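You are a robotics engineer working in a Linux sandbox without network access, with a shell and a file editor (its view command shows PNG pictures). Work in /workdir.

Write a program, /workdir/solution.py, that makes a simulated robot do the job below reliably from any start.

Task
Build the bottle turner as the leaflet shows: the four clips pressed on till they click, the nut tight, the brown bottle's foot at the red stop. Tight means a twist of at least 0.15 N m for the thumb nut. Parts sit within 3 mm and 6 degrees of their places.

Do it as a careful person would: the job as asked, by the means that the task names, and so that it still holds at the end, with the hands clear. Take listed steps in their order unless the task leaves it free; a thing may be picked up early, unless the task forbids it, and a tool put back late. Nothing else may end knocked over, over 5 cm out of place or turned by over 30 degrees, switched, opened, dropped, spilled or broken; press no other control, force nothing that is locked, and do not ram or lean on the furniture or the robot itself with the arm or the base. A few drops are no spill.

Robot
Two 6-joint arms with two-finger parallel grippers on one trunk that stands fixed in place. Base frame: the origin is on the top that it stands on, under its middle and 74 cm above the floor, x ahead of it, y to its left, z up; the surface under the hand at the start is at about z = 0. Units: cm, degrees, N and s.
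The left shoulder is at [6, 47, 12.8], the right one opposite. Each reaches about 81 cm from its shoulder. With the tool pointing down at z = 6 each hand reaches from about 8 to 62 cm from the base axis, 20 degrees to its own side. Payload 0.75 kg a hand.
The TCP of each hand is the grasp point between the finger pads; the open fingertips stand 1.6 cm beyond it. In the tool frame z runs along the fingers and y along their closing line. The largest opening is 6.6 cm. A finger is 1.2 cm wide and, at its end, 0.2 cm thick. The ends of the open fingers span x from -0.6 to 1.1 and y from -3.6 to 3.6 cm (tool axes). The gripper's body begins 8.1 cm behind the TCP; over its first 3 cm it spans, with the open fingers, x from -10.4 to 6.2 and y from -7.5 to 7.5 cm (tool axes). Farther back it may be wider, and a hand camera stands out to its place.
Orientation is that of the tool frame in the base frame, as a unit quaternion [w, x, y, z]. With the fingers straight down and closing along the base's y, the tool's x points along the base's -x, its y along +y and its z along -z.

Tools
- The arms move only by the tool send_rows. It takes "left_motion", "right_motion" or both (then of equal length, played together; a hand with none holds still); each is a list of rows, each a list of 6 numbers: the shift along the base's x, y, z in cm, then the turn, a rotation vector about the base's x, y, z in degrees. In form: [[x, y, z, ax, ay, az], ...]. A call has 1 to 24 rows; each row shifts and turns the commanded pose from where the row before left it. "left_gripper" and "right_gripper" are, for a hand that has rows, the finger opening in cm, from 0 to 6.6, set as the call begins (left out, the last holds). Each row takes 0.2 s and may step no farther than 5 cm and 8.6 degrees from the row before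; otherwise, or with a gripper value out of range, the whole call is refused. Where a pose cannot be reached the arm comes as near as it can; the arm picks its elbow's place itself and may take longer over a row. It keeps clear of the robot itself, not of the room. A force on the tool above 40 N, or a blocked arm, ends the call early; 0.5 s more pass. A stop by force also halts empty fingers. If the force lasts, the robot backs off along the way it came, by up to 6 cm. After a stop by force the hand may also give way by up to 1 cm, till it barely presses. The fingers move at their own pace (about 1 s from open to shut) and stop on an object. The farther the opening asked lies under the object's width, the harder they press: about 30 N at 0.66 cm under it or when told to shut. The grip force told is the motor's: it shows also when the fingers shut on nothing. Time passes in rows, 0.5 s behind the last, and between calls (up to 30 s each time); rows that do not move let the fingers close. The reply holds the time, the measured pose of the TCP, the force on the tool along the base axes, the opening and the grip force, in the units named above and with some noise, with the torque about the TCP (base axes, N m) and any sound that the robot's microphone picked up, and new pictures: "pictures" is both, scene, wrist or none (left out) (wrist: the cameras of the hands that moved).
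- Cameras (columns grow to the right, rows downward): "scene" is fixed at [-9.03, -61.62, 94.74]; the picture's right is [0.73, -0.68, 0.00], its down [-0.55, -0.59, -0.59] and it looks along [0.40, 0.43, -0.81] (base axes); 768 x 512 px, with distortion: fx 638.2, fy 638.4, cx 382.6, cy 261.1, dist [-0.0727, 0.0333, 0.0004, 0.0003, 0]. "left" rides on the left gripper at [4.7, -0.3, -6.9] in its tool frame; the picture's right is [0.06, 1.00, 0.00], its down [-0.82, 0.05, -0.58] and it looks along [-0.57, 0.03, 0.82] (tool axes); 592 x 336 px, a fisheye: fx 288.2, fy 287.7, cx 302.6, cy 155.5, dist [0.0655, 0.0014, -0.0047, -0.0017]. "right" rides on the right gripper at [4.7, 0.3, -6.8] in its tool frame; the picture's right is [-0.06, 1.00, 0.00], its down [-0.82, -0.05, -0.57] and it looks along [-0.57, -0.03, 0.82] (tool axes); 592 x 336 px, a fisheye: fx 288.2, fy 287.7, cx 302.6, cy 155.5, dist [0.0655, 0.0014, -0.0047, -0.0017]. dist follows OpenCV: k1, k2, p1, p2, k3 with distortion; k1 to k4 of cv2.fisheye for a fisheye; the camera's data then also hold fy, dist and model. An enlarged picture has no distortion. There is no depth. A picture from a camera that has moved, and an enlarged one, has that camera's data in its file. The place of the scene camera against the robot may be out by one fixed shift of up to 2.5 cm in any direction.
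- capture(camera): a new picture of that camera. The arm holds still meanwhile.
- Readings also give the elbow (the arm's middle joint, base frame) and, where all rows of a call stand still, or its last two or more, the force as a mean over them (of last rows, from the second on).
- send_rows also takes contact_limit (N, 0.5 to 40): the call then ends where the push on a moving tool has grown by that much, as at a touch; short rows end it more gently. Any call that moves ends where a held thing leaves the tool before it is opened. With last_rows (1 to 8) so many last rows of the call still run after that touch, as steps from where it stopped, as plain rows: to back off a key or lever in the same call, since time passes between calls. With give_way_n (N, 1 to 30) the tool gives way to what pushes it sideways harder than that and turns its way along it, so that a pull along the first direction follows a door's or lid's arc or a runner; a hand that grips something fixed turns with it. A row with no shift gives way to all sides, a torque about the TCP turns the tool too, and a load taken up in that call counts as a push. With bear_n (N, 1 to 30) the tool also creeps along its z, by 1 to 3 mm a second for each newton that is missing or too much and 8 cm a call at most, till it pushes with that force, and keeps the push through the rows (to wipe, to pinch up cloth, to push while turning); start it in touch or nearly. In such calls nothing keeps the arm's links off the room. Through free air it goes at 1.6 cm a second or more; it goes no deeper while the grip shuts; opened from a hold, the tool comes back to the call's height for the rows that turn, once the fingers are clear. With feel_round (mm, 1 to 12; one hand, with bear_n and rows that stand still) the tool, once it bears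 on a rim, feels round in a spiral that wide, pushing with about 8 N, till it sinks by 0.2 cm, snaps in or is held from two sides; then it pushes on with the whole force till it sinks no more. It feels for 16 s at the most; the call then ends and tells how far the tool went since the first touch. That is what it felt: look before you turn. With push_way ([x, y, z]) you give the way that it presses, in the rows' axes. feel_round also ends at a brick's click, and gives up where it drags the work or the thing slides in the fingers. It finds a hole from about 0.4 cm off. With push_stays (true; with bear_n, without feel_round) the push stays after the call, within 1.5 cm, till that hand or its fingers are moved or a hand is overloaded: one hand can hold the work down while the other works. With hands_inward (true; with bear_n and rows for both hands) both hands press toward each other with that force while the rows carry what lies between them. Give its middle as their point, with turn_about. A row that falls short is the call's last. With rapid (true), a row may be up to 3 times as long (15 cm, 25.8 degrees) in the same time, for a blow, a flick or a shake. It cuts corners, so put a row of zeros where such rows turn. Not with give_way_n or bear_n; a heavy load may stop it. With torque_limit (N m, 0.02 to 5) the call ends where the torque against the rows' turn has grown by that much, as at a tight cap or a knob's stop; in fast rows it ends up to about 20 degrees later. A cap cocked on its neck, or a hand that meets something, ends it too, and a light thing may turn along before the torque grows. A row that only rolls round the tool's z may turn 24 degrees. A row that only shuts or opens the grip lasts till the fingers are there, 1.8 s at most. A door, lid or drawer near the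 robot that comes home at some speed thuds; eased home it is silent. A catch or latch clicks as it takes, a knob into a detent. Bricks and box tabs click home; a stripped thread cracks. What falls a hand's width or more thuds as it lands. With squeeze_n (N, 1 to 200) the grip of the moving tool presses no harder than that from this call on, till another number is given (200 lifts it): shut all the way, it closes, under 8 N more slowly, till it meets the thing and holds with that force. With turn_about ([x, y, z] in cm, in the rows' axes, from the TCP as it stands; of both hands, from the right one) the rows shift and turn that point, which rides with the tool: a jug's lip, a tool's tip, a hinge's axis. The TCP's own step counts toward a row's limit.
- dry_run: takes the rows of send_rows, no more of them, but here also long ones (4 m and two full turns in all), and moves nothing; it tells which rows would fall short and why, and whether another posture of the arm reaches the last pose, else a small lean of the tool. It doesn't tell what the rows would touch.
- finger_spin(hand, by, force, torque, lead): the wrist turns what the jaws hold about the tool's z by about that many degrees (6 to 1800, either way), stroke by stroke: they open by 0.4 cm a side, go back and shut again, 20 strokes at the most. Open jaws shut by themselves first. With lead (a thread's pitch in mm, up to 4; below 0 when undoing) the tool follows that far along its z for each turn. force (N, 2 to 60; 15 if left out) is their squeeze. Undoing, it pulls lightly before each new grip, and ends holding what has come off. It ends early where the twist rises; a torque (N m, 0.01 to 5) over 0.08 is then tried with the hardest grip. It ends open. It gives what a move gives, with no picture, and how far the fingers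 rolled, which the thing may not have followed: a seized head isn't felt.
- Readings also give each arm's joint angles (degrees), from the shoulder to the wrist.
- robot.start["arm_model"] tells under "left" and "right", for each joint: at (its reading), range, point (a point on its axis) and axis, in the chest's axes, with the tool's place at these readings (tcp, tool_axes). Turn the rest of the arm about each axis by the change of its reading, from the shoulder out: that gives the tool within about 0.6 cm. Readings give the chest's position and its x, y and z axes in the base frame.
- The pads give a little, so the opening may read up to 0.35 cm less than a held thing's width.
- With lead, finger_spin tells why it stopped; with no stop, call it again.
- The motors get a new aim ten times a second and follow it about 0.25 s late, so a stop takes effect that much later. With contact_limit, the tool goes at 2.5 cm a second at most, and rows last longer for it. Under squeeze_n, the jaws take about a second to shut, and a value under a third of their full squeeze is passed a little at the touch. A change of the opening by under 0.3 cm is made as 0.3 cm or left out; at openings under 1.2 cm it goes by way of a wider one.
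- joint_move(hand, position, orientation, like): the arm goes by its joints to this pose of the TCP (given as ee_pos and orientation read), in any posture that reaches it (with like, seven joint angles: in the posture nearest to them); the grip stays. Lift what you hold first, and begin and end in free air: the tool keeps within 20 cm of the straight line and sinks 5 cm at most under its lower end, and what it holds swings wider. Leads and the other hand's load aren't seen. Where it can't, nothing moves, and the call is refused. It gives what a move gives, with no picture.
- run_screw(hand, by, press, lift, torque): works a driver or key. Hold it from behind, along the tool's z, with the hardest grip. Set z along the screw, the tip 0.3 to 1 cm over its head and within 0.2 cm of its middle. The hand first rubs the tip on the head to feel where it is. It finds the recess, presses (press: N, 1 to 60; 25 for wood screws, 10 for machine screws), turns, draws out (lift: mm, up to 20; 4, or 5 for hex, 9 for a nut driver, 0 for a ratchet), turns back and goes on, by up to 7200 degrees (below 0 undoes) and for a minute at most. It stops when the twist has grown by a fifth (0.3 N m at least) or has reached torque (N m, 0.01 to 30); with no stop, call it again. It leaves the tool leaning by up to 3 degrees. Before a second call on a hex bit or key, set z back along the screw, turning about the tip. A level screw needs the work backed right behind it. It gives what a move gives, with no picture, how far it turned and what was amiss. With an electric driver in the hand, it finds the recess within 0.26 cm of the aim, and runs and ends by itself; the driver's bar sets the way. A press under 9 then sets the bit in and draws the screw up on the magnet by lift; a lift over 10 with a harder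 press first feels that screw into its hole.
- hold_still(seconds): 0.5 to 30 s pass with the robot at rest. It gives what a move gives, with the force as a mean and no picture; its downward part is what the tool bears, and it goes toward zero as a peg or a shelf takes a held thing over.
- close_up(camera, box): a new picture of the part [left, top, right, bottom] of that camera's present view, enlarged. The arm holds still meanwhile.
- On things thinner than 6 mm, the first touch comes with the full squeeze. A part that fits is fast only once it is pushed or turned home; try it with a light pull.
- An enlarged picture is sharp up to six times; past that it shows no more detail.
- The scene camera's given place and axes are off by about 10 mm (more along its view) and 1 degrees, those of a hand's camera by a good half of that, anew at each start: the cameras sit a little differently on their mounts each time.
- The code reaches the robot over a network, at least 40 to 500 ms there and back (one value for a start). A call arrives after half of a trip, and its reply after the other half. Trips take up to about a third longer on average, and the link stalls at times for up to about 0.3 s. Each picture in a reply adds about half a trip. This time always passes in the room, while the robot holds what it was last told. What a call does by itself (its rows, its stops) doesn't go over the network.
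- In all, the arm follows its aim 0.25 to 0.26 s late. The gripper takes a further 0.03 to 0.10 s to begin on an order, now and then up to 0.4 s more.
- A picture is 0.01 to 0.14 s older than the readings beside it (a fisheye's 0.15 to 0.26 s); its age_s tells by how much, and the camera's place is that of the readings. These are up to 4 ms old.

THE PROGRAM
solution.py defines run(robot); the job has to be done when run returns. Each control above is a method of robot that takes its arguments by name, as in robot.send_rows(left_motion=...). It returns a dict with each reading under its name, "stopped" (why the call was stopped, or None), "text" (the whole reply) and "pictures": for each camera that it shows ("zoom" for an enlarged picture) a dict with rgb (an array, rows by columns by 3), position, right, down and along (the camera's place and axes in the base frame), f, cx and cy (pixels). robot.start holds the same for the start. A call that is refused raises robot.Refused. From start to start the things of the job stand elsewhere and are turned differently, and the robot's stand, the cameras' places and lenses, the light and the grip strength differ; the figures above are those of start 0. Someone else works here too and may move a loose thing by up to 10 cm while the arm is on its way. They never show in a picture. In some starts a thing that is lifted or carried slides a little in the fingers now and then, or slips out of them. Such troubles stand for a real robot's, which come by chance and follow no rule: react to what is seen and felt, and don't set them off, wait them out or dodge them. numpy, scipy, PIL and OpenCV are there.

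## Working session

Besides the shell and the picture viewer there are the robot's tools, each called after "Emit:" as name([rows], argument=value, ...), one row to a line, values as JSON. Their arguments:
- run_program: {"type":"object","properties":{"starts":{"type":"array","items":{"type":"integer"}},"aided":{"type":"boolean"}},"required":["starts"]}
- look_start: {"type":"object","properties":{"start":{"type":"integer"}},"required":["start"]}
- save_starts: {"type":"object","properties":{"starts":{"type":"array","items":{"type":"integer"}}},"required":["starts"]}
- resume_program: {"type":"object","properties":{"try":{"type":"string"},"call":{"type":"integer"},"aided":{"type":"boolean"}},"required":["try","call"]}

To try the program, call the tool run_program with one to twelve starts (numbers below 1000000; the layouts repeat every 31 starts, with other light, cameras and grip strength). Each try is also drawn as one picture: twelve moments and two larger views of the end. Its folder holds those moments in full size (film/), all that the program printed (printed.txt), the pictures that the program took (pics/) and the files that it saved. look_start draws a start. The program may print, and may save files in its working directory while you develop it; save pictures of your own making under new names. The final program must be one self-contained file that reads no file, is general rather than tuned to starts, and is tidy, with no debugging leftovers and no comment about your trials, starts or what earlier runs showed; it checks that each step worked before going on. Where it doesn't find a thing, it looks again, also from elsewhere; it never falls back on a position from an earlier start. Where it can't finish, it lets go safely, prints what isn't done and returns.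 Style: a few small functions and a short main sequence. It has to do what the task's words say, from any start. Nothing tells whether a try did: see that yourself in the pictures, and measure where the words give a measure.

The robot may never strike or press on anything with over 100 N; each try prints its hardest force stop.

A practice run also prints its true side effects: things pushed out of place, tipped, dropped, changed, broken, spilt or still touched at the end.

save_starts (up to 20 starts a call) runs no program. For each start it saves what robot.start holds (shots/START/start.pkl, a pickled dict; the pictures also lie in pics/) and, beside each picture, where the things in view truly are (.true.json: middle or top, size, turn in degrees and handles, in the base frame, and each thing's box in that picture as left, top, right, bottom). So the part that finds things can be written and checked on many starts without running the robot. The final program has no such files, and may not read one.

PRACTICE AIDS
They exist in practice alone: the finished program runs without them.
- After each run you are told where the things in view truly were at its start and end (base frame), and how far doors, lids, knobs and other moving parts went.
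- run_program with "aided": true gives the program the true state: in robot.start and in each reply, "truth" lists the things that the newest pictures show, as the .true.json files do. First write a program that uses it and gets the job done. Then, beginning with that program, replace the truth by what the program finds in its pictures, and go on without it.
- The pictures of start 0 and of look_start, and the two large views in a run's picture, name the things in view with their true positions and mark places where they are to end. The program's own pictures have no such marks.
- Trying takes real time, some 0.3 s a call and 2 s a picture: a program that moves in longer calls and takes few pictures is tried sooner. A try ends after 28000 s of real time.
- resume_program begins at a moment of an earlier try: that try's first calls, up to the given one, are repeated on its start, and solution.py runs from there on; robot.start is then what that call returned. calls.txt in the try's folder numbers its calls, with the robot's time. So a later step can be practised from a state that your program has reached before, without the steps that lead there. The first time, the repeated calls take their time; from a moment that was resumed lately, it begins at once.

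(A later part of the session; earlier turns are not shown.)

Emit:
resume_program(try="034_start22", call=555, aided=true)

```text
start 22: the program ran to its end; ended at 1472 s after 276 calls; force stops 1, the hardest at 40 N; side effects: none; picture: runs/035_start22/film.png
truly, at the start (base frame, cm): turner base middle [34.6, 11.5, 2.3], turned -88.0 degrees; bearing block middle [18.8, 47.1, 2.5], turned -99.0 degrees; bearing block middle [28.4, 46.9, 2.5], turned -107.0 degrees; bearing block middle [23.6, 30.6, 2.5], turned -81.0 degrees; bearing block middle [27.8, 34.1, 2.5], turned -117.0 degrees; roller middle [40.1, 41.9, 2.3], turned -99.0 degrees; roller middle [46.4, 40.9, 2.3], turned -99.0 degrees; small brown bottle middle [48.7, -26.5, 3.7], turned -112.0 degrees; stop peg middle [34.5, -17.9, 4.7], turned 85.0 degrees; hopper post middle [33.9, -24.6, 7.2], turned -95.0 degrees; hopper arm middle [25.0, -26.7, 0.6], turned 171.0 degrees; sand hopper middle [33.2, -32.4, 3.7], turned 85.0 degrees; catch pan middle [21.4, -7.6, 1.5], turned -89.0 degrees; bearing clip middle [23.1, 53.8, 0.7], turned -99.0 degrees; bearing clip middle [30.1, 50.8, 0.7], turned -104.0 degrees; bearing clip middle [21.3, 42.2, 0.7], turned -89.0 degrees
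truly, at the end (base frame, cm): turner base middle [34.6, 11.5, 2.3], turned -88.0 degrees; bearing block middle [29.5, 24.7, 3.7], turned -88.0 degrees; bearing block middle [35.4, 8.1, 3.8], turned -88.0 degrees; bearing block middle [30.0, 7.9, 3.7], turned -88.0 degrees; bearing block middle [34.8, 24.9, 3.7], turned -88.0 degrees; roller middle [35.2, 16.4, 5.4], turned 92.0 degrees; roller middle [29.7, 16.2, 5.4], turned 92.0 degrees; small brown bottle middle [32.6, 11.3, 8.7], turned -88.0 degrees; stop peg middle [32.2, 22.5, 5.4], turned 140.0 degrees; hopper post middle [40.2, 3.9, 7.9], turned -88.0 degrees; hopper arm middle [36.3, 3.8, 13.3], turned -90.0 degrees; sand hopper middle [32.6, 3.8, 14.5], turned 113.0 degrees; catch pan middle [32.9, 1.5, 2.7], turned -88.0 degrees; bearing clip middle [30.0, 7.9, 6.0], turned 92.0 degrees; bearing clip middle [34.8, 24.9, 6.0], turned 91.0 degrees; bearing clip middle [35.5, 8.1, 6.1], turned 91.0 degrees
```

```bash
cd /workdir && ls && ls runs | tail -20 && wc -l src/*.py
```

```text
build.py
dev
montage.py
pics
runs
shots
solution.py
src
start0
tmp
truth.py
022_start11
023_start11
024_start11
025_start4
026_start4
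027_start12
027_start3
028_start3
029_start3
030_start3
031_start12
032_start2
032_start22
032_start25
032_start4
032_start5
032_start9
033_start4
034_start22
035_start22
  167 src/a_geometry.py
  201 src/b_vision.py
   90 src/c_parts.py
  129 src/d_arm.py
   33 src/e_find.py
  121 src/f_hand.py
  136 src/g_bench.py
  156 src/h_survey.py
  315 src/i_work.py
   61 src/j_main.py
 1409 total
```

```bash
cd /workdir && cat src/a_*.py src/b_*.py src/c_*.py src/d_*.py
```

```text
from collections import namedtuple
from functools import lru_cache
from itertools import islice, product

import cv2
import numpy as np
from scipy.optimize import least_squares
from scipy.spatial.transform import Rotation

# ---------------------------------------------------------------- geometry (cm, degrees)


def unit(v):
    v = np.asarray(v, float)
    return v / np.maximum(np.linalg.norm(v, axis=-1, keepdims=True), 1e-12)


def frame(shift=(0, 0, 0), turn=(0, 0, 0)):
    pose = np.eye(4)
    pose[:3, :3] = cv2.Rodrigues(np.radians(np.asarray(turn, float)))[0]
    pose[:3, 3] = shift
    return pose


def about_y(angle):
    return frame(turn=(0, angle, 0))


def about_z(angle):
    return frame(turn=(0, 0, angle))


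ALONG_X = about_y(90)


def from_axes(axes, origin):
    u, _, v = np.linalg.svd(np.transpose(axes))
    pose = frame(origin)
    pose[:3, :3] = u @ v
    return pose


def inv(pose):
    back = np.eye(4)
    back[:3, :3] = pose[:3, :3].T
    back[:3, 3] = -pose[:3, :3].T @ pose[:3, 3]
    return back


def apply(pose, points):
    return np.asarray(points, float) @ pose[:3, :3].T + pose[:3, 3]


def gap(a, b):
    """The shift and turn, in the outer axes, that take pose a to pose b."""
    turn = Rotation.from_matrix(b[:3, :3] @ a[:3, :3].T).as_rotvec(degrees=True)
    return np.r_[b[:3, 3] - a[:3, 3], turn]


def moved(pose, shift=(0, 0, 0), turn=(0, 0, 0)):
    """The pose shifted, and turned about its own origin, in the outer axes."""
    new = frame(turn=turn) @ pose
    new[:3, 3] = pose[:3, 3] + shift
    return new


def heading_of(pose):
    return np.degrees(np.arctan2(pose[1, 0] - pose[0, 1], pose[0, 0] + pose[1, 1]))


def carry(pose, pivot):
    """The matrix that takes a small shift and turn of the frame pivot into the axes of pose."""
    link = inv(pose) @ pivot
    matrix = np.kron(np.eye(2), link[:3, :3])
    matrix[:3, 3:] = np.radians(np.cross(link[:3, 3], link[:3, :3].T).T)
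    return matrix


def spread(pose, pivot, shift, turn):
    """Covariance, in the axes of pose, of errors that are given in the frame pivot."""
    root = carry(pose, pivot) * np.r_[np.broadcast_to(shift, 3), np.broadcast_to(turn, 3)]
    return root @ root.T


def rect(width, depth, z, x=0, y=0, radius=0):
    angles = np.linspace(0, np.pi / 2, 5 if radius else 1)
    return np.array([[x + a * (width / 2 - radius) + radius * np.cos(t),
                      y + b * (depth / 2 - radius) + radius * np.sin(t), z]
                     for k, (a, b) in enumerate([(1, 1), (-1, 1), (-1, -1), (1, -1)])
                     for t in angles + k * np.pi / 2])


def box(colour, low, high):
    (x, y, _), (width, depth, _) = np.add(low, high) / 2, np.subtract(high, low)
    return loft(colour, [rect(width, depth, z, x, y) for z in (low[2], high[2])])


def circle(diameter, z, x=0, y=0):
    t = np.arange(32) * np.pi / 16
    return np.c_[x + diameter / 2 * np.cos(t), y + diameter / 2 * np.sin(t), np.full(32, z)]


def loft(colour, rings, pose=np.eye(4)):
    """A stack of convex rings as (colour, edges, solids); an edge is two ends and two face normals."""
    ring = apply(pose, rings)
    ahead = np.roll(ring, -1, 1)
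    side = unit(np.cross(ahead[1:] - ring[:-1], ring[1:] - ahead[:-1]))
    axis = np.tile(unit(np.cross(ring[0], ahead[0]).sum(0)), (1, ring.shape[1], 1))
    faces = np.concatenate([-axis, side, axis])
    around = np.stack([ring, ahead, faces[:-1], faces[1:]], 2)
    along = np.stack([ring[:-1], ring[1:], side, np.roll(side, 1, 1)], 2)
    solids = []
    for k, normals in enumerate(side):
        normals = np.r_[normals, axis[0, :1], -axis[0, :1]]
        solids.append((normals, (normals @ np.r_[ring[k], ring[k + 1]].T).max(1)))
    return colour, np.r_[around.reshape(-1, 4, 3), along.reshape(-1, 4, 3)], solids


def turned(colour, profile, pose=np.eye(4)):
    return loft(colour, [circle(diameter, z) for diameter, z in profile], pose)


def rim(colour, ring, hole=True):
    """The border of an upward face, with the colour outside it (a hole) or inside it."""
    ahead = np.roll(ring, -1, 0)
    up = np.tile([0.0, 0.0, 1.0], (len(ring), 1))
    away = unit(np.cross(up, ahead - ring)) * (1 if hole else -1)
    return colour, np.stack([ring, ahead, up, away], 1), []


def band(colour, diameter, x, way):
    """The border of a painted band round the x axis; way points off the paint."""
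    ring = apply(ALONG_X, circle(diameter, x))
    return colour, np.stack([ring, np.roll(ring, -1, 0), unit(ring * [0, 1, 1]), np.tile([way, 0, 0], (32, 1))], 1), []


class Shape:
    """Convex solids, and points along their edges."""

    def __init__(self, step, *pieces):
        self.solids = [solid for piece in pieces for solid in piece[2]]
        edges = np.concatenate([piece[1] for piece in pieces])
        owner = np.concatenate([np.full(len(piece[1]), k) for k, piece in enumerate(pieces)])
        length = np.linalg.norm(edges[:, 1] - edges[:, 0], axis=1)
        count = np.maximum(np.round(length / step), 1).astype(int)
        part = np.concatenate([(np.arange(n) + 0.5) / n for n in count])
        start, end, one, two = np.repeat(edges, count, 0).transpose(1, 0, 2)
        owner = np.repeat(owner, count)
        points = start + part[:, None] * (end - start)
        is_rim = np.array([not piece[2] for piece in pieces])[owner]
        keep = is_rim | (self.distance(points + 0.01 * one) > 1e-4) & (self.distance(points + 0.01 * two) > 1e-4)
        self.points, self.way, self.one, self.two = points[keep], unit(end - start)[keep], one[keep], two[keep]
        self.is_rim = is_rim[keep]
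        self.length = np.repeat(length / count, count)[keep]
        self.colour = np.array([piece[0] for piece in pieces])[owner[keep]]
        self.low, self.high = points.min(0), points.max(0)

    def distance(self, points):
        return np.min([(points @ normals.T - limits).max(1) for normals, limits in self.solids], 0)

    def hides(self, eye, points, grow):
        hidden = np.zeros(len(points), bool)
        for normals, limits in self.solids:
            rate = (points - eye) @ normals.T
            at = (limits + grow - normals @ eye) / np.where(rate == 0, 1e-12, rate)
            hidden |= np.where(rate < 0, at, 0).max(1, initial=0) < np.where(rate >= 0, at, 1).min(1, initial=1)
        return hidden


# ---------------------------------------------------------------- fitting shapes to pictures


def ramp(x, low, high):
    return np.clip((x - low) / (high - low), 0, 1)


TABLE = (4, 64), (-62, 62)  # the stretch of x and y that is searched

# How much a pixel looks like each material, from a = log red/green, b = log blue/green, v = log green.
COLOURS = {
    "green": lambda a, b, v: ramp(a, -0.03, -0.22) * ramp(b, 0.15, 0) * ramp(v, 5.45, 5.3),
    "orange": lambda a, b, v: ramp(a, 0.15, 0.45) * ramp(b, -0.25, -0.45),
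    "red": lambda a, b, v: ramp(a, 0.5, 0.85) * ramp(b, -0.65, -0.45),
    "brown": lambda a, b, v: ramp(a + 0.25 * b, 0.15, 0.35),
    "glass": lambda a, b, v: 0.8 * ramp(a, 0.05, 0.45) + 0.7 * ramp(v, 5.2, 4.3),
    "blue": lambda a, b, v: ramp(b, 0.1, 0.3),
    "lit blue": lambda a, b, v: 2 * v + ramp(b, 0.1, 0.3),
    "yellow": lambda a, b, v: ramp(b + 0.8 * a, -0.35, -0.7),
    "wood": lambda a, b, v: ramp(b, -0.1, -0.3) * ramp(a, -0.25, -0.15) * ramp(v, 3.8, 4.4),
    "lit wood": lambda a, b, v: 2.5 * v + 1.5 * ramp(b, -0.05, -0.25),
    "black": lambda a, b, v: ramp(v, 5.1, 4.3) * ramp(np.hypot(a - 0.05, b + 0.05), 0.6, 0.2),
    "white": lambda a, b, v: 4 * cv2.dilate(v, np.ones((3, 3))),
    "grey": lambda a, b, v: ramp(a - b, 0.2, 0.1),
    "paper": lambda a, b, v: 4 * v + 2 * b,
}


def sample(image, pixels):
    flat = pixels.reshape(len(pixels), -1, 2).astype(np.float32)
    values = cv2.remap(image, flat, None, cv2.INTER_LINEAR, borderMode=cv2.BORDER_REPLICATE)
    return values.reshape(pixels.shape[:-1] + image.shape[2:])


class Picture:
    """An enlarged (pinhole) picture, its camera's pose and its colour cast."""

    def __init__(self, data, pose, cast):
        self.image = cv2.GaussianBlur(np.asarray(data["rgb"], np.float32), (0, 0), 0.7)
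        self.focal, self.centre, self.pose = data["f"], np.array([data["cx"], data["cy"]]), pose
        red, green, blue = cv2.split(np.log(self.image + 6))
        self.tints = red - green - np.float32(cast[0]), blue - green - np.float32(cast[1]), green
        self.maps, self.data, self.cast = {}, data, cast

    def likeness(self, colour, blur=0):
        if (colour, blur) not in self.maps:
            self.maps[colour, blur] = (cv2.GaussianBlur(self.likeness(colour), (0, 0), blur) if blur
                                       else COLOURS[colour](*self.tints).astype(np.float32))
        return self.maps[colour, blur]

    def project(self, points):
        local = apply(inv(self.pose), points)
        return local[..., :2] / np.maximum(local[..., 2:], 1e-3) * self.focal + self.centre

    def shows(self, points, covers=()):
        """Which points lie in the picture and behind none of the (shape, pose) covers."""
        pixels = self.project(points)
        seen = (pixels > 4).all(1) & (pixels < np.array(self.image.shape[1::-1]) - 5).all(1)
        for shape, pose in covers:
            eye = apply(inv(pose), self.pose[:3, 3])
            seen[seen] = ~shape.hides(eye, apply(inv(pose), points[seen]), 0.08)
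        return seen


class Outline:
    """A shape's visible edges: pixels, outward normals, and how the pixels follow the pose."""

    def __init__(self, picture, shape, pose, covers):
        eye = apply(inv(pose), picture.pose[:3, 3])
        sight = unit(eye - shape.points)
        one, two = (shape.one * sight).sum(1), (shape.two * sight).sum(1)
        crease = (np.minimum(one, two) > 0.1) & ((shape.one * shape.two).sum(1) < 0.9)
        i = np.flatnonzero(np.where(shape.is_rim, one > 0.1, (one * two < 0) | crease) & (shape.colour != ""))
        i = i[~shape.hides(eye, shape.points[i], -0.01)]
        shown = picture.shows(apply(pose, shape.points[i]), covers)
        self.whole, i = shown.sum() / max(len(i), 1), i[shown]
        outward = shape.two[i] + shape.one[i] * ~shape.is_rim[i, None]
        backed = shape.hides(eye, 30 * (shape.points[i] + 0.03 * outward - eye) + eye, -0.01)
        self.colour = np.where(~shape.is_rim[i] & (crease[i] | backed), "any", shape.colour[i])
        self.index, self.points, self.border = i, shape.points[i], self.colour != "any"
        self.pixels = picture.project(apply(pose, self.points))
        self.motion = np.stack([picture.project(apply(pose @ frame(d[:3], d[3:]), self.points)) - self.pixels
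                                for d in np.eye(6) * 1e-3], -1) * 1e3
        along = (self.motion[..., :3] * shape.way[i, None]).sum(-1)
        self.normal = unit(along[:, ::-1] * [1, -1])
        self.normal *= np.sign(np.einsum("ni,nij,nj->n", self.normal, self.motion[..., :3], outward))[:, None]
        self.slope = np.einsum("ni,nij->nj", self.normal, self.motion)
        self.length = np.minimum(np.linalg.norm(along, axis=1) * shape.length[i], 12)

    def contrast(self, picture, pixels, width, blur=0):
        """The fall of the material's likeness across the outline, at pixels (points by trials by 2)."""
        fall = np.zeros(pixels.shape[:2])
        for colour in set(self.colour[self.border]):
            k, image = self.colour == colour, picture.likeness(colour, blur)
            step = width * self.normal[k, None]
            fall[k] = sample(image, pixels[k] - step) - sample(image, pixels[k] + step)
        return np.clip(fall, -1, 1)

    def offsets(self, picture, reach):
        """How far the picture's edges lie from the outline, and how clear they are (over 0.5: of the right colour)."""
        steps = np.arange(-reach - 2, reach + 3)
        line = self.pixels[:, None] + steps[:, None] * self.normal[:, None]
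        beside = 1.3 * self.normal[:, None, ::-1] * [1, -1]
        rgb = sum(sample(picture.image, line + k * beside) for k in (-1, 0, 1)) / 3
        steep = np.linalg.norm(rgb[:, 2:] - rgb[:, :-2], axis=2)
        peak = (steep[:, 1:-1] >= steep[:, 2:]) & (steep[:, 1:-1] >= steep[:, :-2])
        clear = peak * ramp(steep[:, 1:-1], 3, 9) * (0.5 + 0.5 * ramp(self.contrast(picture, line[:, 2:-2], 2.5), 0.08, 0.35))
        best = (clear * (1 + steep[:, 1:-1] / 300) * np.exp(-(steps[2:-2] / reach) ** 2)).argmax(1)
        rows = np.arange(len(best))
        before, at, after = (steep[rows, best + k] for k in range(3))
        fine = 0.5 * (before - after) / np.minimum(before - 2 * at + after, -1e-6)
        return steps[best + 2] + fine.clip(-1, 1), clear[rows, best]


def likely_steps(picture, outline, cov):
    """A few pose changes within cov that put the outline on its material's borders."""
    random = np.random.default_rng(0)
    root = np.linalg.cholesky(cov)
    motion, length = outline.motion @ root, outline.length * outline.border
    loose = np.sqrt((np.square(outline.slope @ root)).sum(1).mean())
    widest = max(2, np.linalg.norm(outline.pixels.std(0)) / 4)
    trials, jitter = np.zeros((1, 6)), 1.3
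    while jitter * loose > 1.5 or len(trials) == 1:
        trials = np.r_[trials, trials[random.integers(len(trials), size=700)] + jitter * random.normal(size=(700, 6))]
        width = 2 ** round(np.log2(np.clip(jitter * loose / 3, 2, min(widest, 16))))
        pixels = outline.pixels[:, None] + (motion @ trials.T).transpose(0, 2, 1)
        score = length @ outline.contrast(picture, pixels, width, width / 2) / length.sum()
        trials = trials[np.argsort(0.004 * (trials ** 2).sum(1) - score)[:20]]
        jitter *= 0.55
    return trials[[0, 4, 19]] @ root.T


class Fit:
    """A shape's pose in a picture; share is how much of its border was found, score counts all its edges."""

    def __init__(self, picture, shape, guess, cov, covers, step, reaches):
        self.pose, self.cov = guess @ frame(step[:3], step[3:]), cov
        self.share = self.score = self.seen = self.whole = 0.0
        prior = np.linalg.inv(cov)
        for reach in reaches:
            outline = Outline(picture, shape, self.pose, covers)
            if outline.border.sum() < 8:
                return
            offset, clear = outline.offsets(picture, reach)
            drift = gap(np.eye(4), inv(guess) @ self.pose)
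            weight = clear ** 2 * outline.length / max(outline.length @ outline.border, 100) * 80
            step = np.zeros(6)
            for scale in np.maximum(reach * np.array([0.7, 0.35, 0.2, 0.1]), 0.6):
                pull = outline.slope.T * weight / (1 + ((offset - outline.slope @ step) / scale) ** 2)
                self.cov = np.linalg.inv(prior + pull @ outline.slope)
                step = self.cov @ (pull @ offset - prior @ drift)
            self.pose = self.pose @ frame(step[:3], step[3:])
        miss = abs(offset - outline.slope @ step)
        self.seen, self.whole = outline.length @ outline.border, outline.whole
        self.share = (ramp(clear, 0.5, 1) * (miss < 1.5)) @ outline.length / self.seen
< truncated lines 325-339 >
..., (6, 4, 3, 2)])
    return max((Fit(picture, shape, guess, cov, covers, *start) for start in starts), key=lambda found: found.score)


def places(picture, colour, size, heights, covers, count):
    """Likely (x, y, heading) of a patch of this colour and size on level planes, the best first."""
    cell = 0.25 if max(size) < 6 or colour == "white" else 0.5
    xs, ys = np.arange(*TABLE[0], cell), np.arange(*TABLE[1], cell)
    image, plan = picture.likeness(colour), 0
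    if colour == "white":
        image = ramp(image - picture.likeness(colour, 4), 0.03, 0.3)
    for height in heights:
        plane = np.stack(np.meshgrid(xs, ys, [height], indexing="ij"), -1)[:, :, 0]
        seen = picture.shows(plane[::4, ::4].reshape(-1, 3), covers).reshape(-1, len(ys[::4]))
        plan += sample(image, picture.project(plane)).clip(0, 1) * cv2.resize(np.float32(seen), plane.shape[1::-1]) / len(heights)
    reach = int((np.hypot(*size) / 2 + 1.5) / cell)
    offsets = np.stack(np.meshgrid(*[np.arange(-reach, reach + 1) * cell] * 2, [0], indexing="ij"), -1)[:, :, 0]
    headings = range(0, 180, 10) if max(size) > 4 else [0]
    scores = []
    for heading in headings:
        out = (abs(apply(about_z(-heading), offsets)[..., :2]) - np.array(size) / 2).max(-1)
        inside = (out <= 0) & ((out > -0.4) | (colour != "white"))
        around = (out > 0.5) & (out < 1.5) | (out < -1) & (colour == "white")
        scores.append(cv2.filter2D(plan, -1, inside / inside.sum() - 0.7 * around / around.sum()))
    score, found = np.max(scores, 0), []
    while len(found) < count and score.max() > 0.15:
        i, j = np.unravel_index(score.argmax(), score.shape)
        found.append((xs[i], ys[j], headings[np.argmax([s[i, j] for s in scores])]))
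        score[np.linalg.norm(plane[..., :2] - found[-1][:2], axis=2) < max(2.2, max(size) / 5)] = 0
    return found


# ---------------------------------------------------------------- the hand and the parts


def fingers(width):
    pieces = []
    for way in (1, -1):
        sections = [(-8, -2.7, 2.6, 0.9, 3.0), (-5.5, -2.8, 3.0, 0.7, 2.9), (-3, -1.86, 1.69, 0.45, 2.16),
                    (1.55, -0.21, 0.78, 0, 0.165)]
        rings = [rect(x1 - x0, y1 - y0, z, (x0 + x1) / 2, way * (width + y0 + y1) / 2) for z, x0, x1, y0, y1 in sections]
        pieces += [loft("", rings[:3]), loft("black", rings[2:])]
    return pieces


class Kind:
    """A kind of thing: its shape and colour, how it lies ready, and how it is gripped.

    symmetry is the turn about z that leaves it as it was; each grip is a point, a heading and a width,
    and spare grips only serve to move it on the table;
    depth is how far it goes down into its seat, on a slant along its x, and under at most that push;
    play is its shift and turn there; anchor is the height at which it bears the next part;
    support is what it lies ready on.
    """

    def __init__(self, name, *pieces, step=0.15, colour="", rest=0, symmetry=180, grips=(), spare_grips=(), depth=1.2,
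                 slant=0, push=16, play=(0.04, 1), anchor=0, support=()):
        self.name, self.shape, self.colour, self.rests = name, Shape(step, *pieces), colour, [at(rest)]
        self.symmetry, self.grips, self.spare_grips = symmetry, list(grips), list(spare_grips)
        self.depth, self.slant, self.push, self.play, self.anchor = depth, slant, push, play, anchor
        self.turns = [about_z(turn) for turn in range(0, 360, symmetry)]
        self.support = support and Kind("support", *support, step=2)


def at(z, turn=(0, 0, 0)):
    return frame((0, 0, z), turn)


BLOCK_HOLES = [(3.4, 0.6), (3.4, -4.6), (-13.4, 0.6), (-13.4, -4.6)]
STAND = [turned("", [(7, -0.5), (7, 2)])]
BASE = Kind("base",
            loft("", [rect(32, 16, z, radius=0.8) for z in (0, 2.4)]),
            loft("", [rect(4.2, 3.8, z, 7.8, 5.5, 0.3) for z in (2.4, 4.6)]),
            rim("lit wood", rect(32, 16, 2.4, radius=0.8), hole=False),
            rim("lit wood", rect(4.2, 3.8, 4.6, 7.8, 5.5, 0.3), hole=False),
            *(rim("lit wood", ring) for ring in [rect(1.46, 2.26, 2.4, x, y) for x, y in BLOCK_HOLES] + [
                circle(1.48, 2.4, -11, -2), rect(9.12, 5.72, 2.4, 10, -2), rect(2.26, 1.86, 4.6, 7.8, 5.5)]),
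            step=0.25, colour="wood", symmetry=360)
PEG = Kind("stop peg", turned("any", [(1.4, 0), (1.4, 5.8)]), turned("red", [(1.8, 5.8), (1.8, 8.25), (1.5, 8.4)]),
           colour="red", rest=0.5, symmetry=20, grips=[((0, 0, 6.7), 0, 1.8)], support=STAND)
BLOCK = Kind("bearing block", loft("green", [rect(1.3, 2.1, 0), rect(1.4, 2.2, 0.05), rect(1.4, 2.2, 3.8)]),
             *(loft("green", [rect(1.4, 0.665, z, 0, way * 0.7675) for z in (3.8, 4.79)] + [rect(1.4, 0.41, 5, 0, way * 0.8)])
               for way in (1, -1)),
             colour="green", grips=[((0, 0, 3), 0, 2.2), ((0, 0, 3), 90, 1.4)], anchor=4.2)
ROLLER = Kind("roller", turned("black", [(2.65, -7.6), (2.8, -7.52), (2.8, 7.52), (2.65, 7.6)], ALONG_X),
              turned("any", [(0.8, -9.1), (0.8, 9.1)], ALONG_X),
              step=0.3, colour="black", rest=2.3, grips=[((0, 0, -0.45), 0, 2.8)], depth=2.2,
              support=[box("", (-10.5, -5, -2.3), (10.5, 5, -1.6)), box("", (7.8, -5, -1.6), (9.1, 5, 0.5)),
                       box("", (-9.1, -5, -1.6), (-7.8, 5, 0.5))])
CLIP = Kind("clip", loft("orange", [rect(1.4, 2.9, 1.1), rect(1.4, 2.9, 1.35), rect(1.3, 2.8, 1.4)]),
            box("orange", (-0.7, 1.12, 0), (0.7, 1.45, 1.1)), box("orange", (-0.7, -1.45, 0), (0.7, -1.12, 1.1)),
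            colour="orange", grips=[((0, 0, 0.8), 0, 2.9)], depth=1.1,
            spare_grips=[((0, y, 0.85), 90 + skew, 1.4) for y in (-0.75, 0.75) for skew in (0, 18, -18, 34, -34)]
            + [((0, 0, 0.85), skew, 2.9) for skew in (12, -12)])
POST = Kind("hopper post", box("brown", (-1.1, -0.9, 0), (1.1, 0.9, 11.6)),
            loft("any", [rect(1.2, 1.2, 11.6), rect(1.2, 1.2, 12.55), rect(0.9, 0.9, 12.7)]),
            turned("any", [(0.6, 12.7), (0.6, 13.28), (0.48, 13.4)]),
            colour="brown", rest=0.5, grips=[((0, 0, 8.5), 0, 1.8), ((0, 0, 8.5), 90, 2.2)], depth=3.4,
            anchor=12.2, support=STAND)
PAN = Kind("catch pan", loft("", [rect(9, 5.6, z, radius=0.43) for z in (0, 3)]),
           rim("white", rect(9, 5.6, 3, radius=0.43), hole=False), rim("white", rect(8.44, 5.04, 3, radius=0.2)),
           colour="white", grips=[((0, 0, 2.1), 0, 5.6)])
BOTTLE = Kind("bottle",
              turned("glass", [(4.8, -10), (5.8, -9.35), (5.8, 0.65), (5.5, 1.3), (2.9, 3.6), (2.5, 8.6), (2.6, 10)], ALONG_X),
              band("blue", 5.55, 1.2, -1), band("blue", 4.05, 2.54, 1),
              step=0.3, colour="glass", rest=3.7, symmetry=360, grips=[((-2, 0, -0.5), turn, 5.8) for turn in (0, 180)],
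              depth=3.7, slant=0.2, push=0, support=[box("", (-11.5, -4, -3.7), (1, 4, -2.8))])
ARM = Kind("hopper arm", loft("blue", [rect(3, 10.7, z, 0, -3.85, 0.6) for z in (-0.6, 0.6)]),
           rim("lit blue", rect(1.3, 1.3, 0.6)), rim("lit blue", circle(1.95, 0.6, 0, -7.5)),
           colour="blue", rest=0.6, symmetry=360, grips=[((0, -0.5, 0.15), turn, 3) for turn in (90, 270)],
           spare_grips=[((0, y, 0.15), turn, 3) for y in (-4, -7) for turn in (90, 270)], depth=2, play=(0.15, (5, 1, 3)))
NUT = Kind("thumb nut", turned("yellow", [(2.55, 0), (2.52, 1.35)]), turned("", [(1.36, 1.35), (1.36, 1.74), (0.7, 1.87)]),
           rim("any", circle(1.36, 1.7)),
           colour="yellow", symmetry=20, grips=[((0, 0, 0.95), 0, 2.5)], depth=0.2, push=4)
HOPPER = Kind("hopper", turned("", [(1.8, 0), (1.8, 2.6)]), turned("yellow", [(2.8, 2.6), (5, 4.8), (5, 6.4)]),
              colour="yellow", rest=0.5, symmetry=20, grips=[((0, 0, 5.3), 0, 5)], depth=2, push=4, support=STAND)
LEAFLET = Kind("leaflet", loft("paper", [rect(0.2, 42.2, z) for z in (0, 30.3)], about_y(30)), step=0.5)
EASEL = Kind("easel", loft("", [rect(20, 45, 0, 8.8), rect(3, 45, 27.5, 16)]), step=3)
PEDESTAL = Kind("pedestal", turned("", [(20.8, 0), (23, 3), (23, 6), (21.4, 10), (15, 12), (12, 18)]), step=5)
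POLE = Kind("pole", turned("", [(10, 0), (10, 60)]), step=20)


# ---------------------------------------------------------------- the arms


GIVE = np.array([0.8, 0.24, 0.23, 1.4, 1.5, 3])  # how many degrees each joint gives under 1 N m
PAD = np.array([0.28, 0, 1.1])  # the point near the fingertips that grips


class Setback(Exception):
    """Something went wrong that a new look and a new try may mend."""


def pointing(place, heading=0, lean=0):
    """A tool pose that points down, then leans its wrist back from the heading, toward its camera."""
    return frame(place) @ about_z(heading) @ about_y(180 - lean)


def drag(joints):
    """By how many degrees each joint sags under its command, and by how many friction holds it back."""
    _, upper, elbow, twist, bend, _ = np.radians(joints)
    fore = upper + elbow
    weight = 0.92 * np.sin(upper) + 0.6 * np.sin(fore)
    sag = [0, 1.3 * weight, 0.37 * np.sin(fore), -0.5 * np.sin(twist) * np.sin(bend) * np.sin(fore),
           0.6 * (np.cos(twist) * np.cos(bend) * np.sin(fore) + np.sin(bend) * np.cos(fore)), 0]
    return np.array(sag), np.array([0.18, 0.5 + 0.55 * abs(weight), 0.45, 0.2, 0.2, 0.2])


class Arm:
    """One arm's kinematics, and moves that allow for the friction and sag of its joints."""

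    def __init__(self, robot, side):
        self.robot, self.side = robot, side
        model = robot.start["arm_model"][side]
        chain = np.array([model["point"][k] for k in (1, 3, 5)] + [model["tcp"]])
        self.shoulder = chain[0] + robot.start["chest position"]
        self.links = np.linalg.norm(np.diff(chain, axis=0), axis=1)
        self.heard = ""
        self.note(robot.start)
        self.limits = np.delete(model["range"], 2, 0).T
        self.limits[:, 1:3] += self.joints[1:3] - np.array(model["at"])[[1, 3]]
        self.command, self.command_known = moved(self.reading, (0, 0, 1)), False
        self.lag = np.zeros((6, 2))  # what drag() misses: a part that is steady and one that goes with the direction
        self.doubt = np.tile(np.diag([0.15, 0.1]) ** 2, (6, 1, 1))

    def forward(self, joints):
        """The poses of the elbow, the wrist and the tool."""
        waist, shoulder, elbow, twist, bend, roll = joints
        upper, fore, hand = (frame((0, 0, length)) for length in self.links)
        at_elbow = frame(self.shoulder) @ about_z(waist) @ about_y(shoulder) @ upper @ about_y(elbow)
        return at_elbow, at_elbow @ fore, at_elbow @ fore @ about_z(twist) @ about_y(bend) @ about_z(roll) @ hand

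    def inverse(self, pose):
        """Joint angles for a tool pose; beyond its reach the arm is left straight."""
        upper, fore, hand = self.links
        wrist = pose[:3, 3] - hand * pose[:3, 2] - self.shoulder
        elbow = np.arccos(np.clip((wrist @ wrist - upper ** 2 - fore ** 2) / (2 * upper * fore), -1, 1))
        shoulder = (np.arctan2(np.hypot(*wrist[:2]), wrist[2])
                    - np.arctan2(fore * np.sin(elbow), upper + fore * np.cos(elbow)))
        waist, shoulder, elbow = np.degrees([np.arctan2(wrist[1], wrist[0]), shoulder, elbow])
        rest = (about_z(waist) @ about_y(shoulder + elbow)).T @ pose
        return np.r_[waist, shoulder, elbow, np.degrees([np.arctan2(rest[1, 2], rest[0, 2]),
                                                         np.arccos(np.clip(rest[2, 2], -1, 1)),
                                                         np.arctan2(rest[2, 1], -rest[2, 0])])]

    def note(self, reply):
        self.reply = reply
        self.reading = frame(reply[self.side + "_ee_pos"])
        self.reading[:3, :3] = Rotation.from_quat(np.roll(reply[self.side + "_orientation"], -1)).as_matrix()
        self.joints = self.inverse(self.reading)
        self.width = reply[self.side + "_gripper_width"]
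        self.listen(reply)

    def listen(self, reply):
        self.heard += " ".join(line for line in reply["text"].splitlines() if "heard" in line)

    def slack(self):
        """The command that holds the arm where it is."""
        return self.forward(self.joints - drag(self.joints)[0])[2]

    def yielding(self, joints, push):
        """How far the joints give when the fingertips bear down with this force."""
        heights = [apply(self.forward(joints + step)[2], PAD)[2] for step in np.eye(7, 6) * 0.01]
        return GIVE * push * np.degrees(heights[6] - np.array(heights[:6]))

    def send(self, rows, width=None, **options):
        if width is not None:
            options[self.side + "_gripper"] = float(width)
        for first in range(0, len(rows), 24):
            motion = np.round(rows[first:first + 24], 3).tolist()
            self.note(self.robot.send_rows(**{self.side + "_motion": motion}, **options))
            for row in motion:
                self.command = moved(self.command, row[:3], row[3:])
            if self.reply["stopped"]:
                self.command, self.command_known = self.slack(), False
                return

    def pin_command(self):
        """In free air, make the commanded pose a known one again."""
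        pose = self.slack()
        orientation = np.roll(Rotation.from_matrix(pose[:3, :3]).as_quat(), 1)
        self.note(self.robot.joint_move(hand=self.side, position=pose[:3, 3].tolist(), orientation=orientation.tolist(),
                                        like=self.reply[self.side + "_joint angles"]))
        self.command, self.command_known = pose, True

    def follow(self, path, free=True, push=0, **options):
        """Go through joint angles, each commanded ahead by the lag expected for its direction and the push."""
        rows, command, last, way = [], self.command, self.joints, np.zeros(6)
        travel = abs(path[-1] - self.joints).max()
        self.lag[:, 0] *= 0.6 if travel > 20 else 1
        for joints in path:
            way = np.where(abs(joints - last) > 0.04, np.sign(joints - last), way)
            sag, friction = drag(joints)
            aim = joints - sag + self.lag[:, 0] + way * (friction + self.lag[:, 1])
            step = gap(command, self.forward(aim + (self.yielding(joints, push) if push else 0))[2])
            count = int(max(np.linalg.norm(step[:3]) / 4.9, np.linalg.norm(step[3:]) / 8.5)) + 1
            rows += [step / count] * count
            command, last = moved(command, step[:3], step[3:]), joints
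        self.send(rows, **options)
        self.doubt += np.diag([0.08 + 0.003 * min(travel, 30), 0.01]) ** 2
        if free and self.command_known and not self.reply["stopped"]:
            self.learn(way, (last - self.joints).clip(-1, 1))

    def learn(self, way, short):
        for k in np.flatnonzero(way):
            mix = np.array([1, way[k]])
            gain = self.doubt[k] @ mix / (mix @ self.doubt[k] @ mix + 0.1 ** 2)
            self.lag[k] = (self.lag[k] + gain * short[k]).clip(-0.8, 0.8)
            self.doubt[k] -= np.outer(gain, mix @ self.doubt[k])
```

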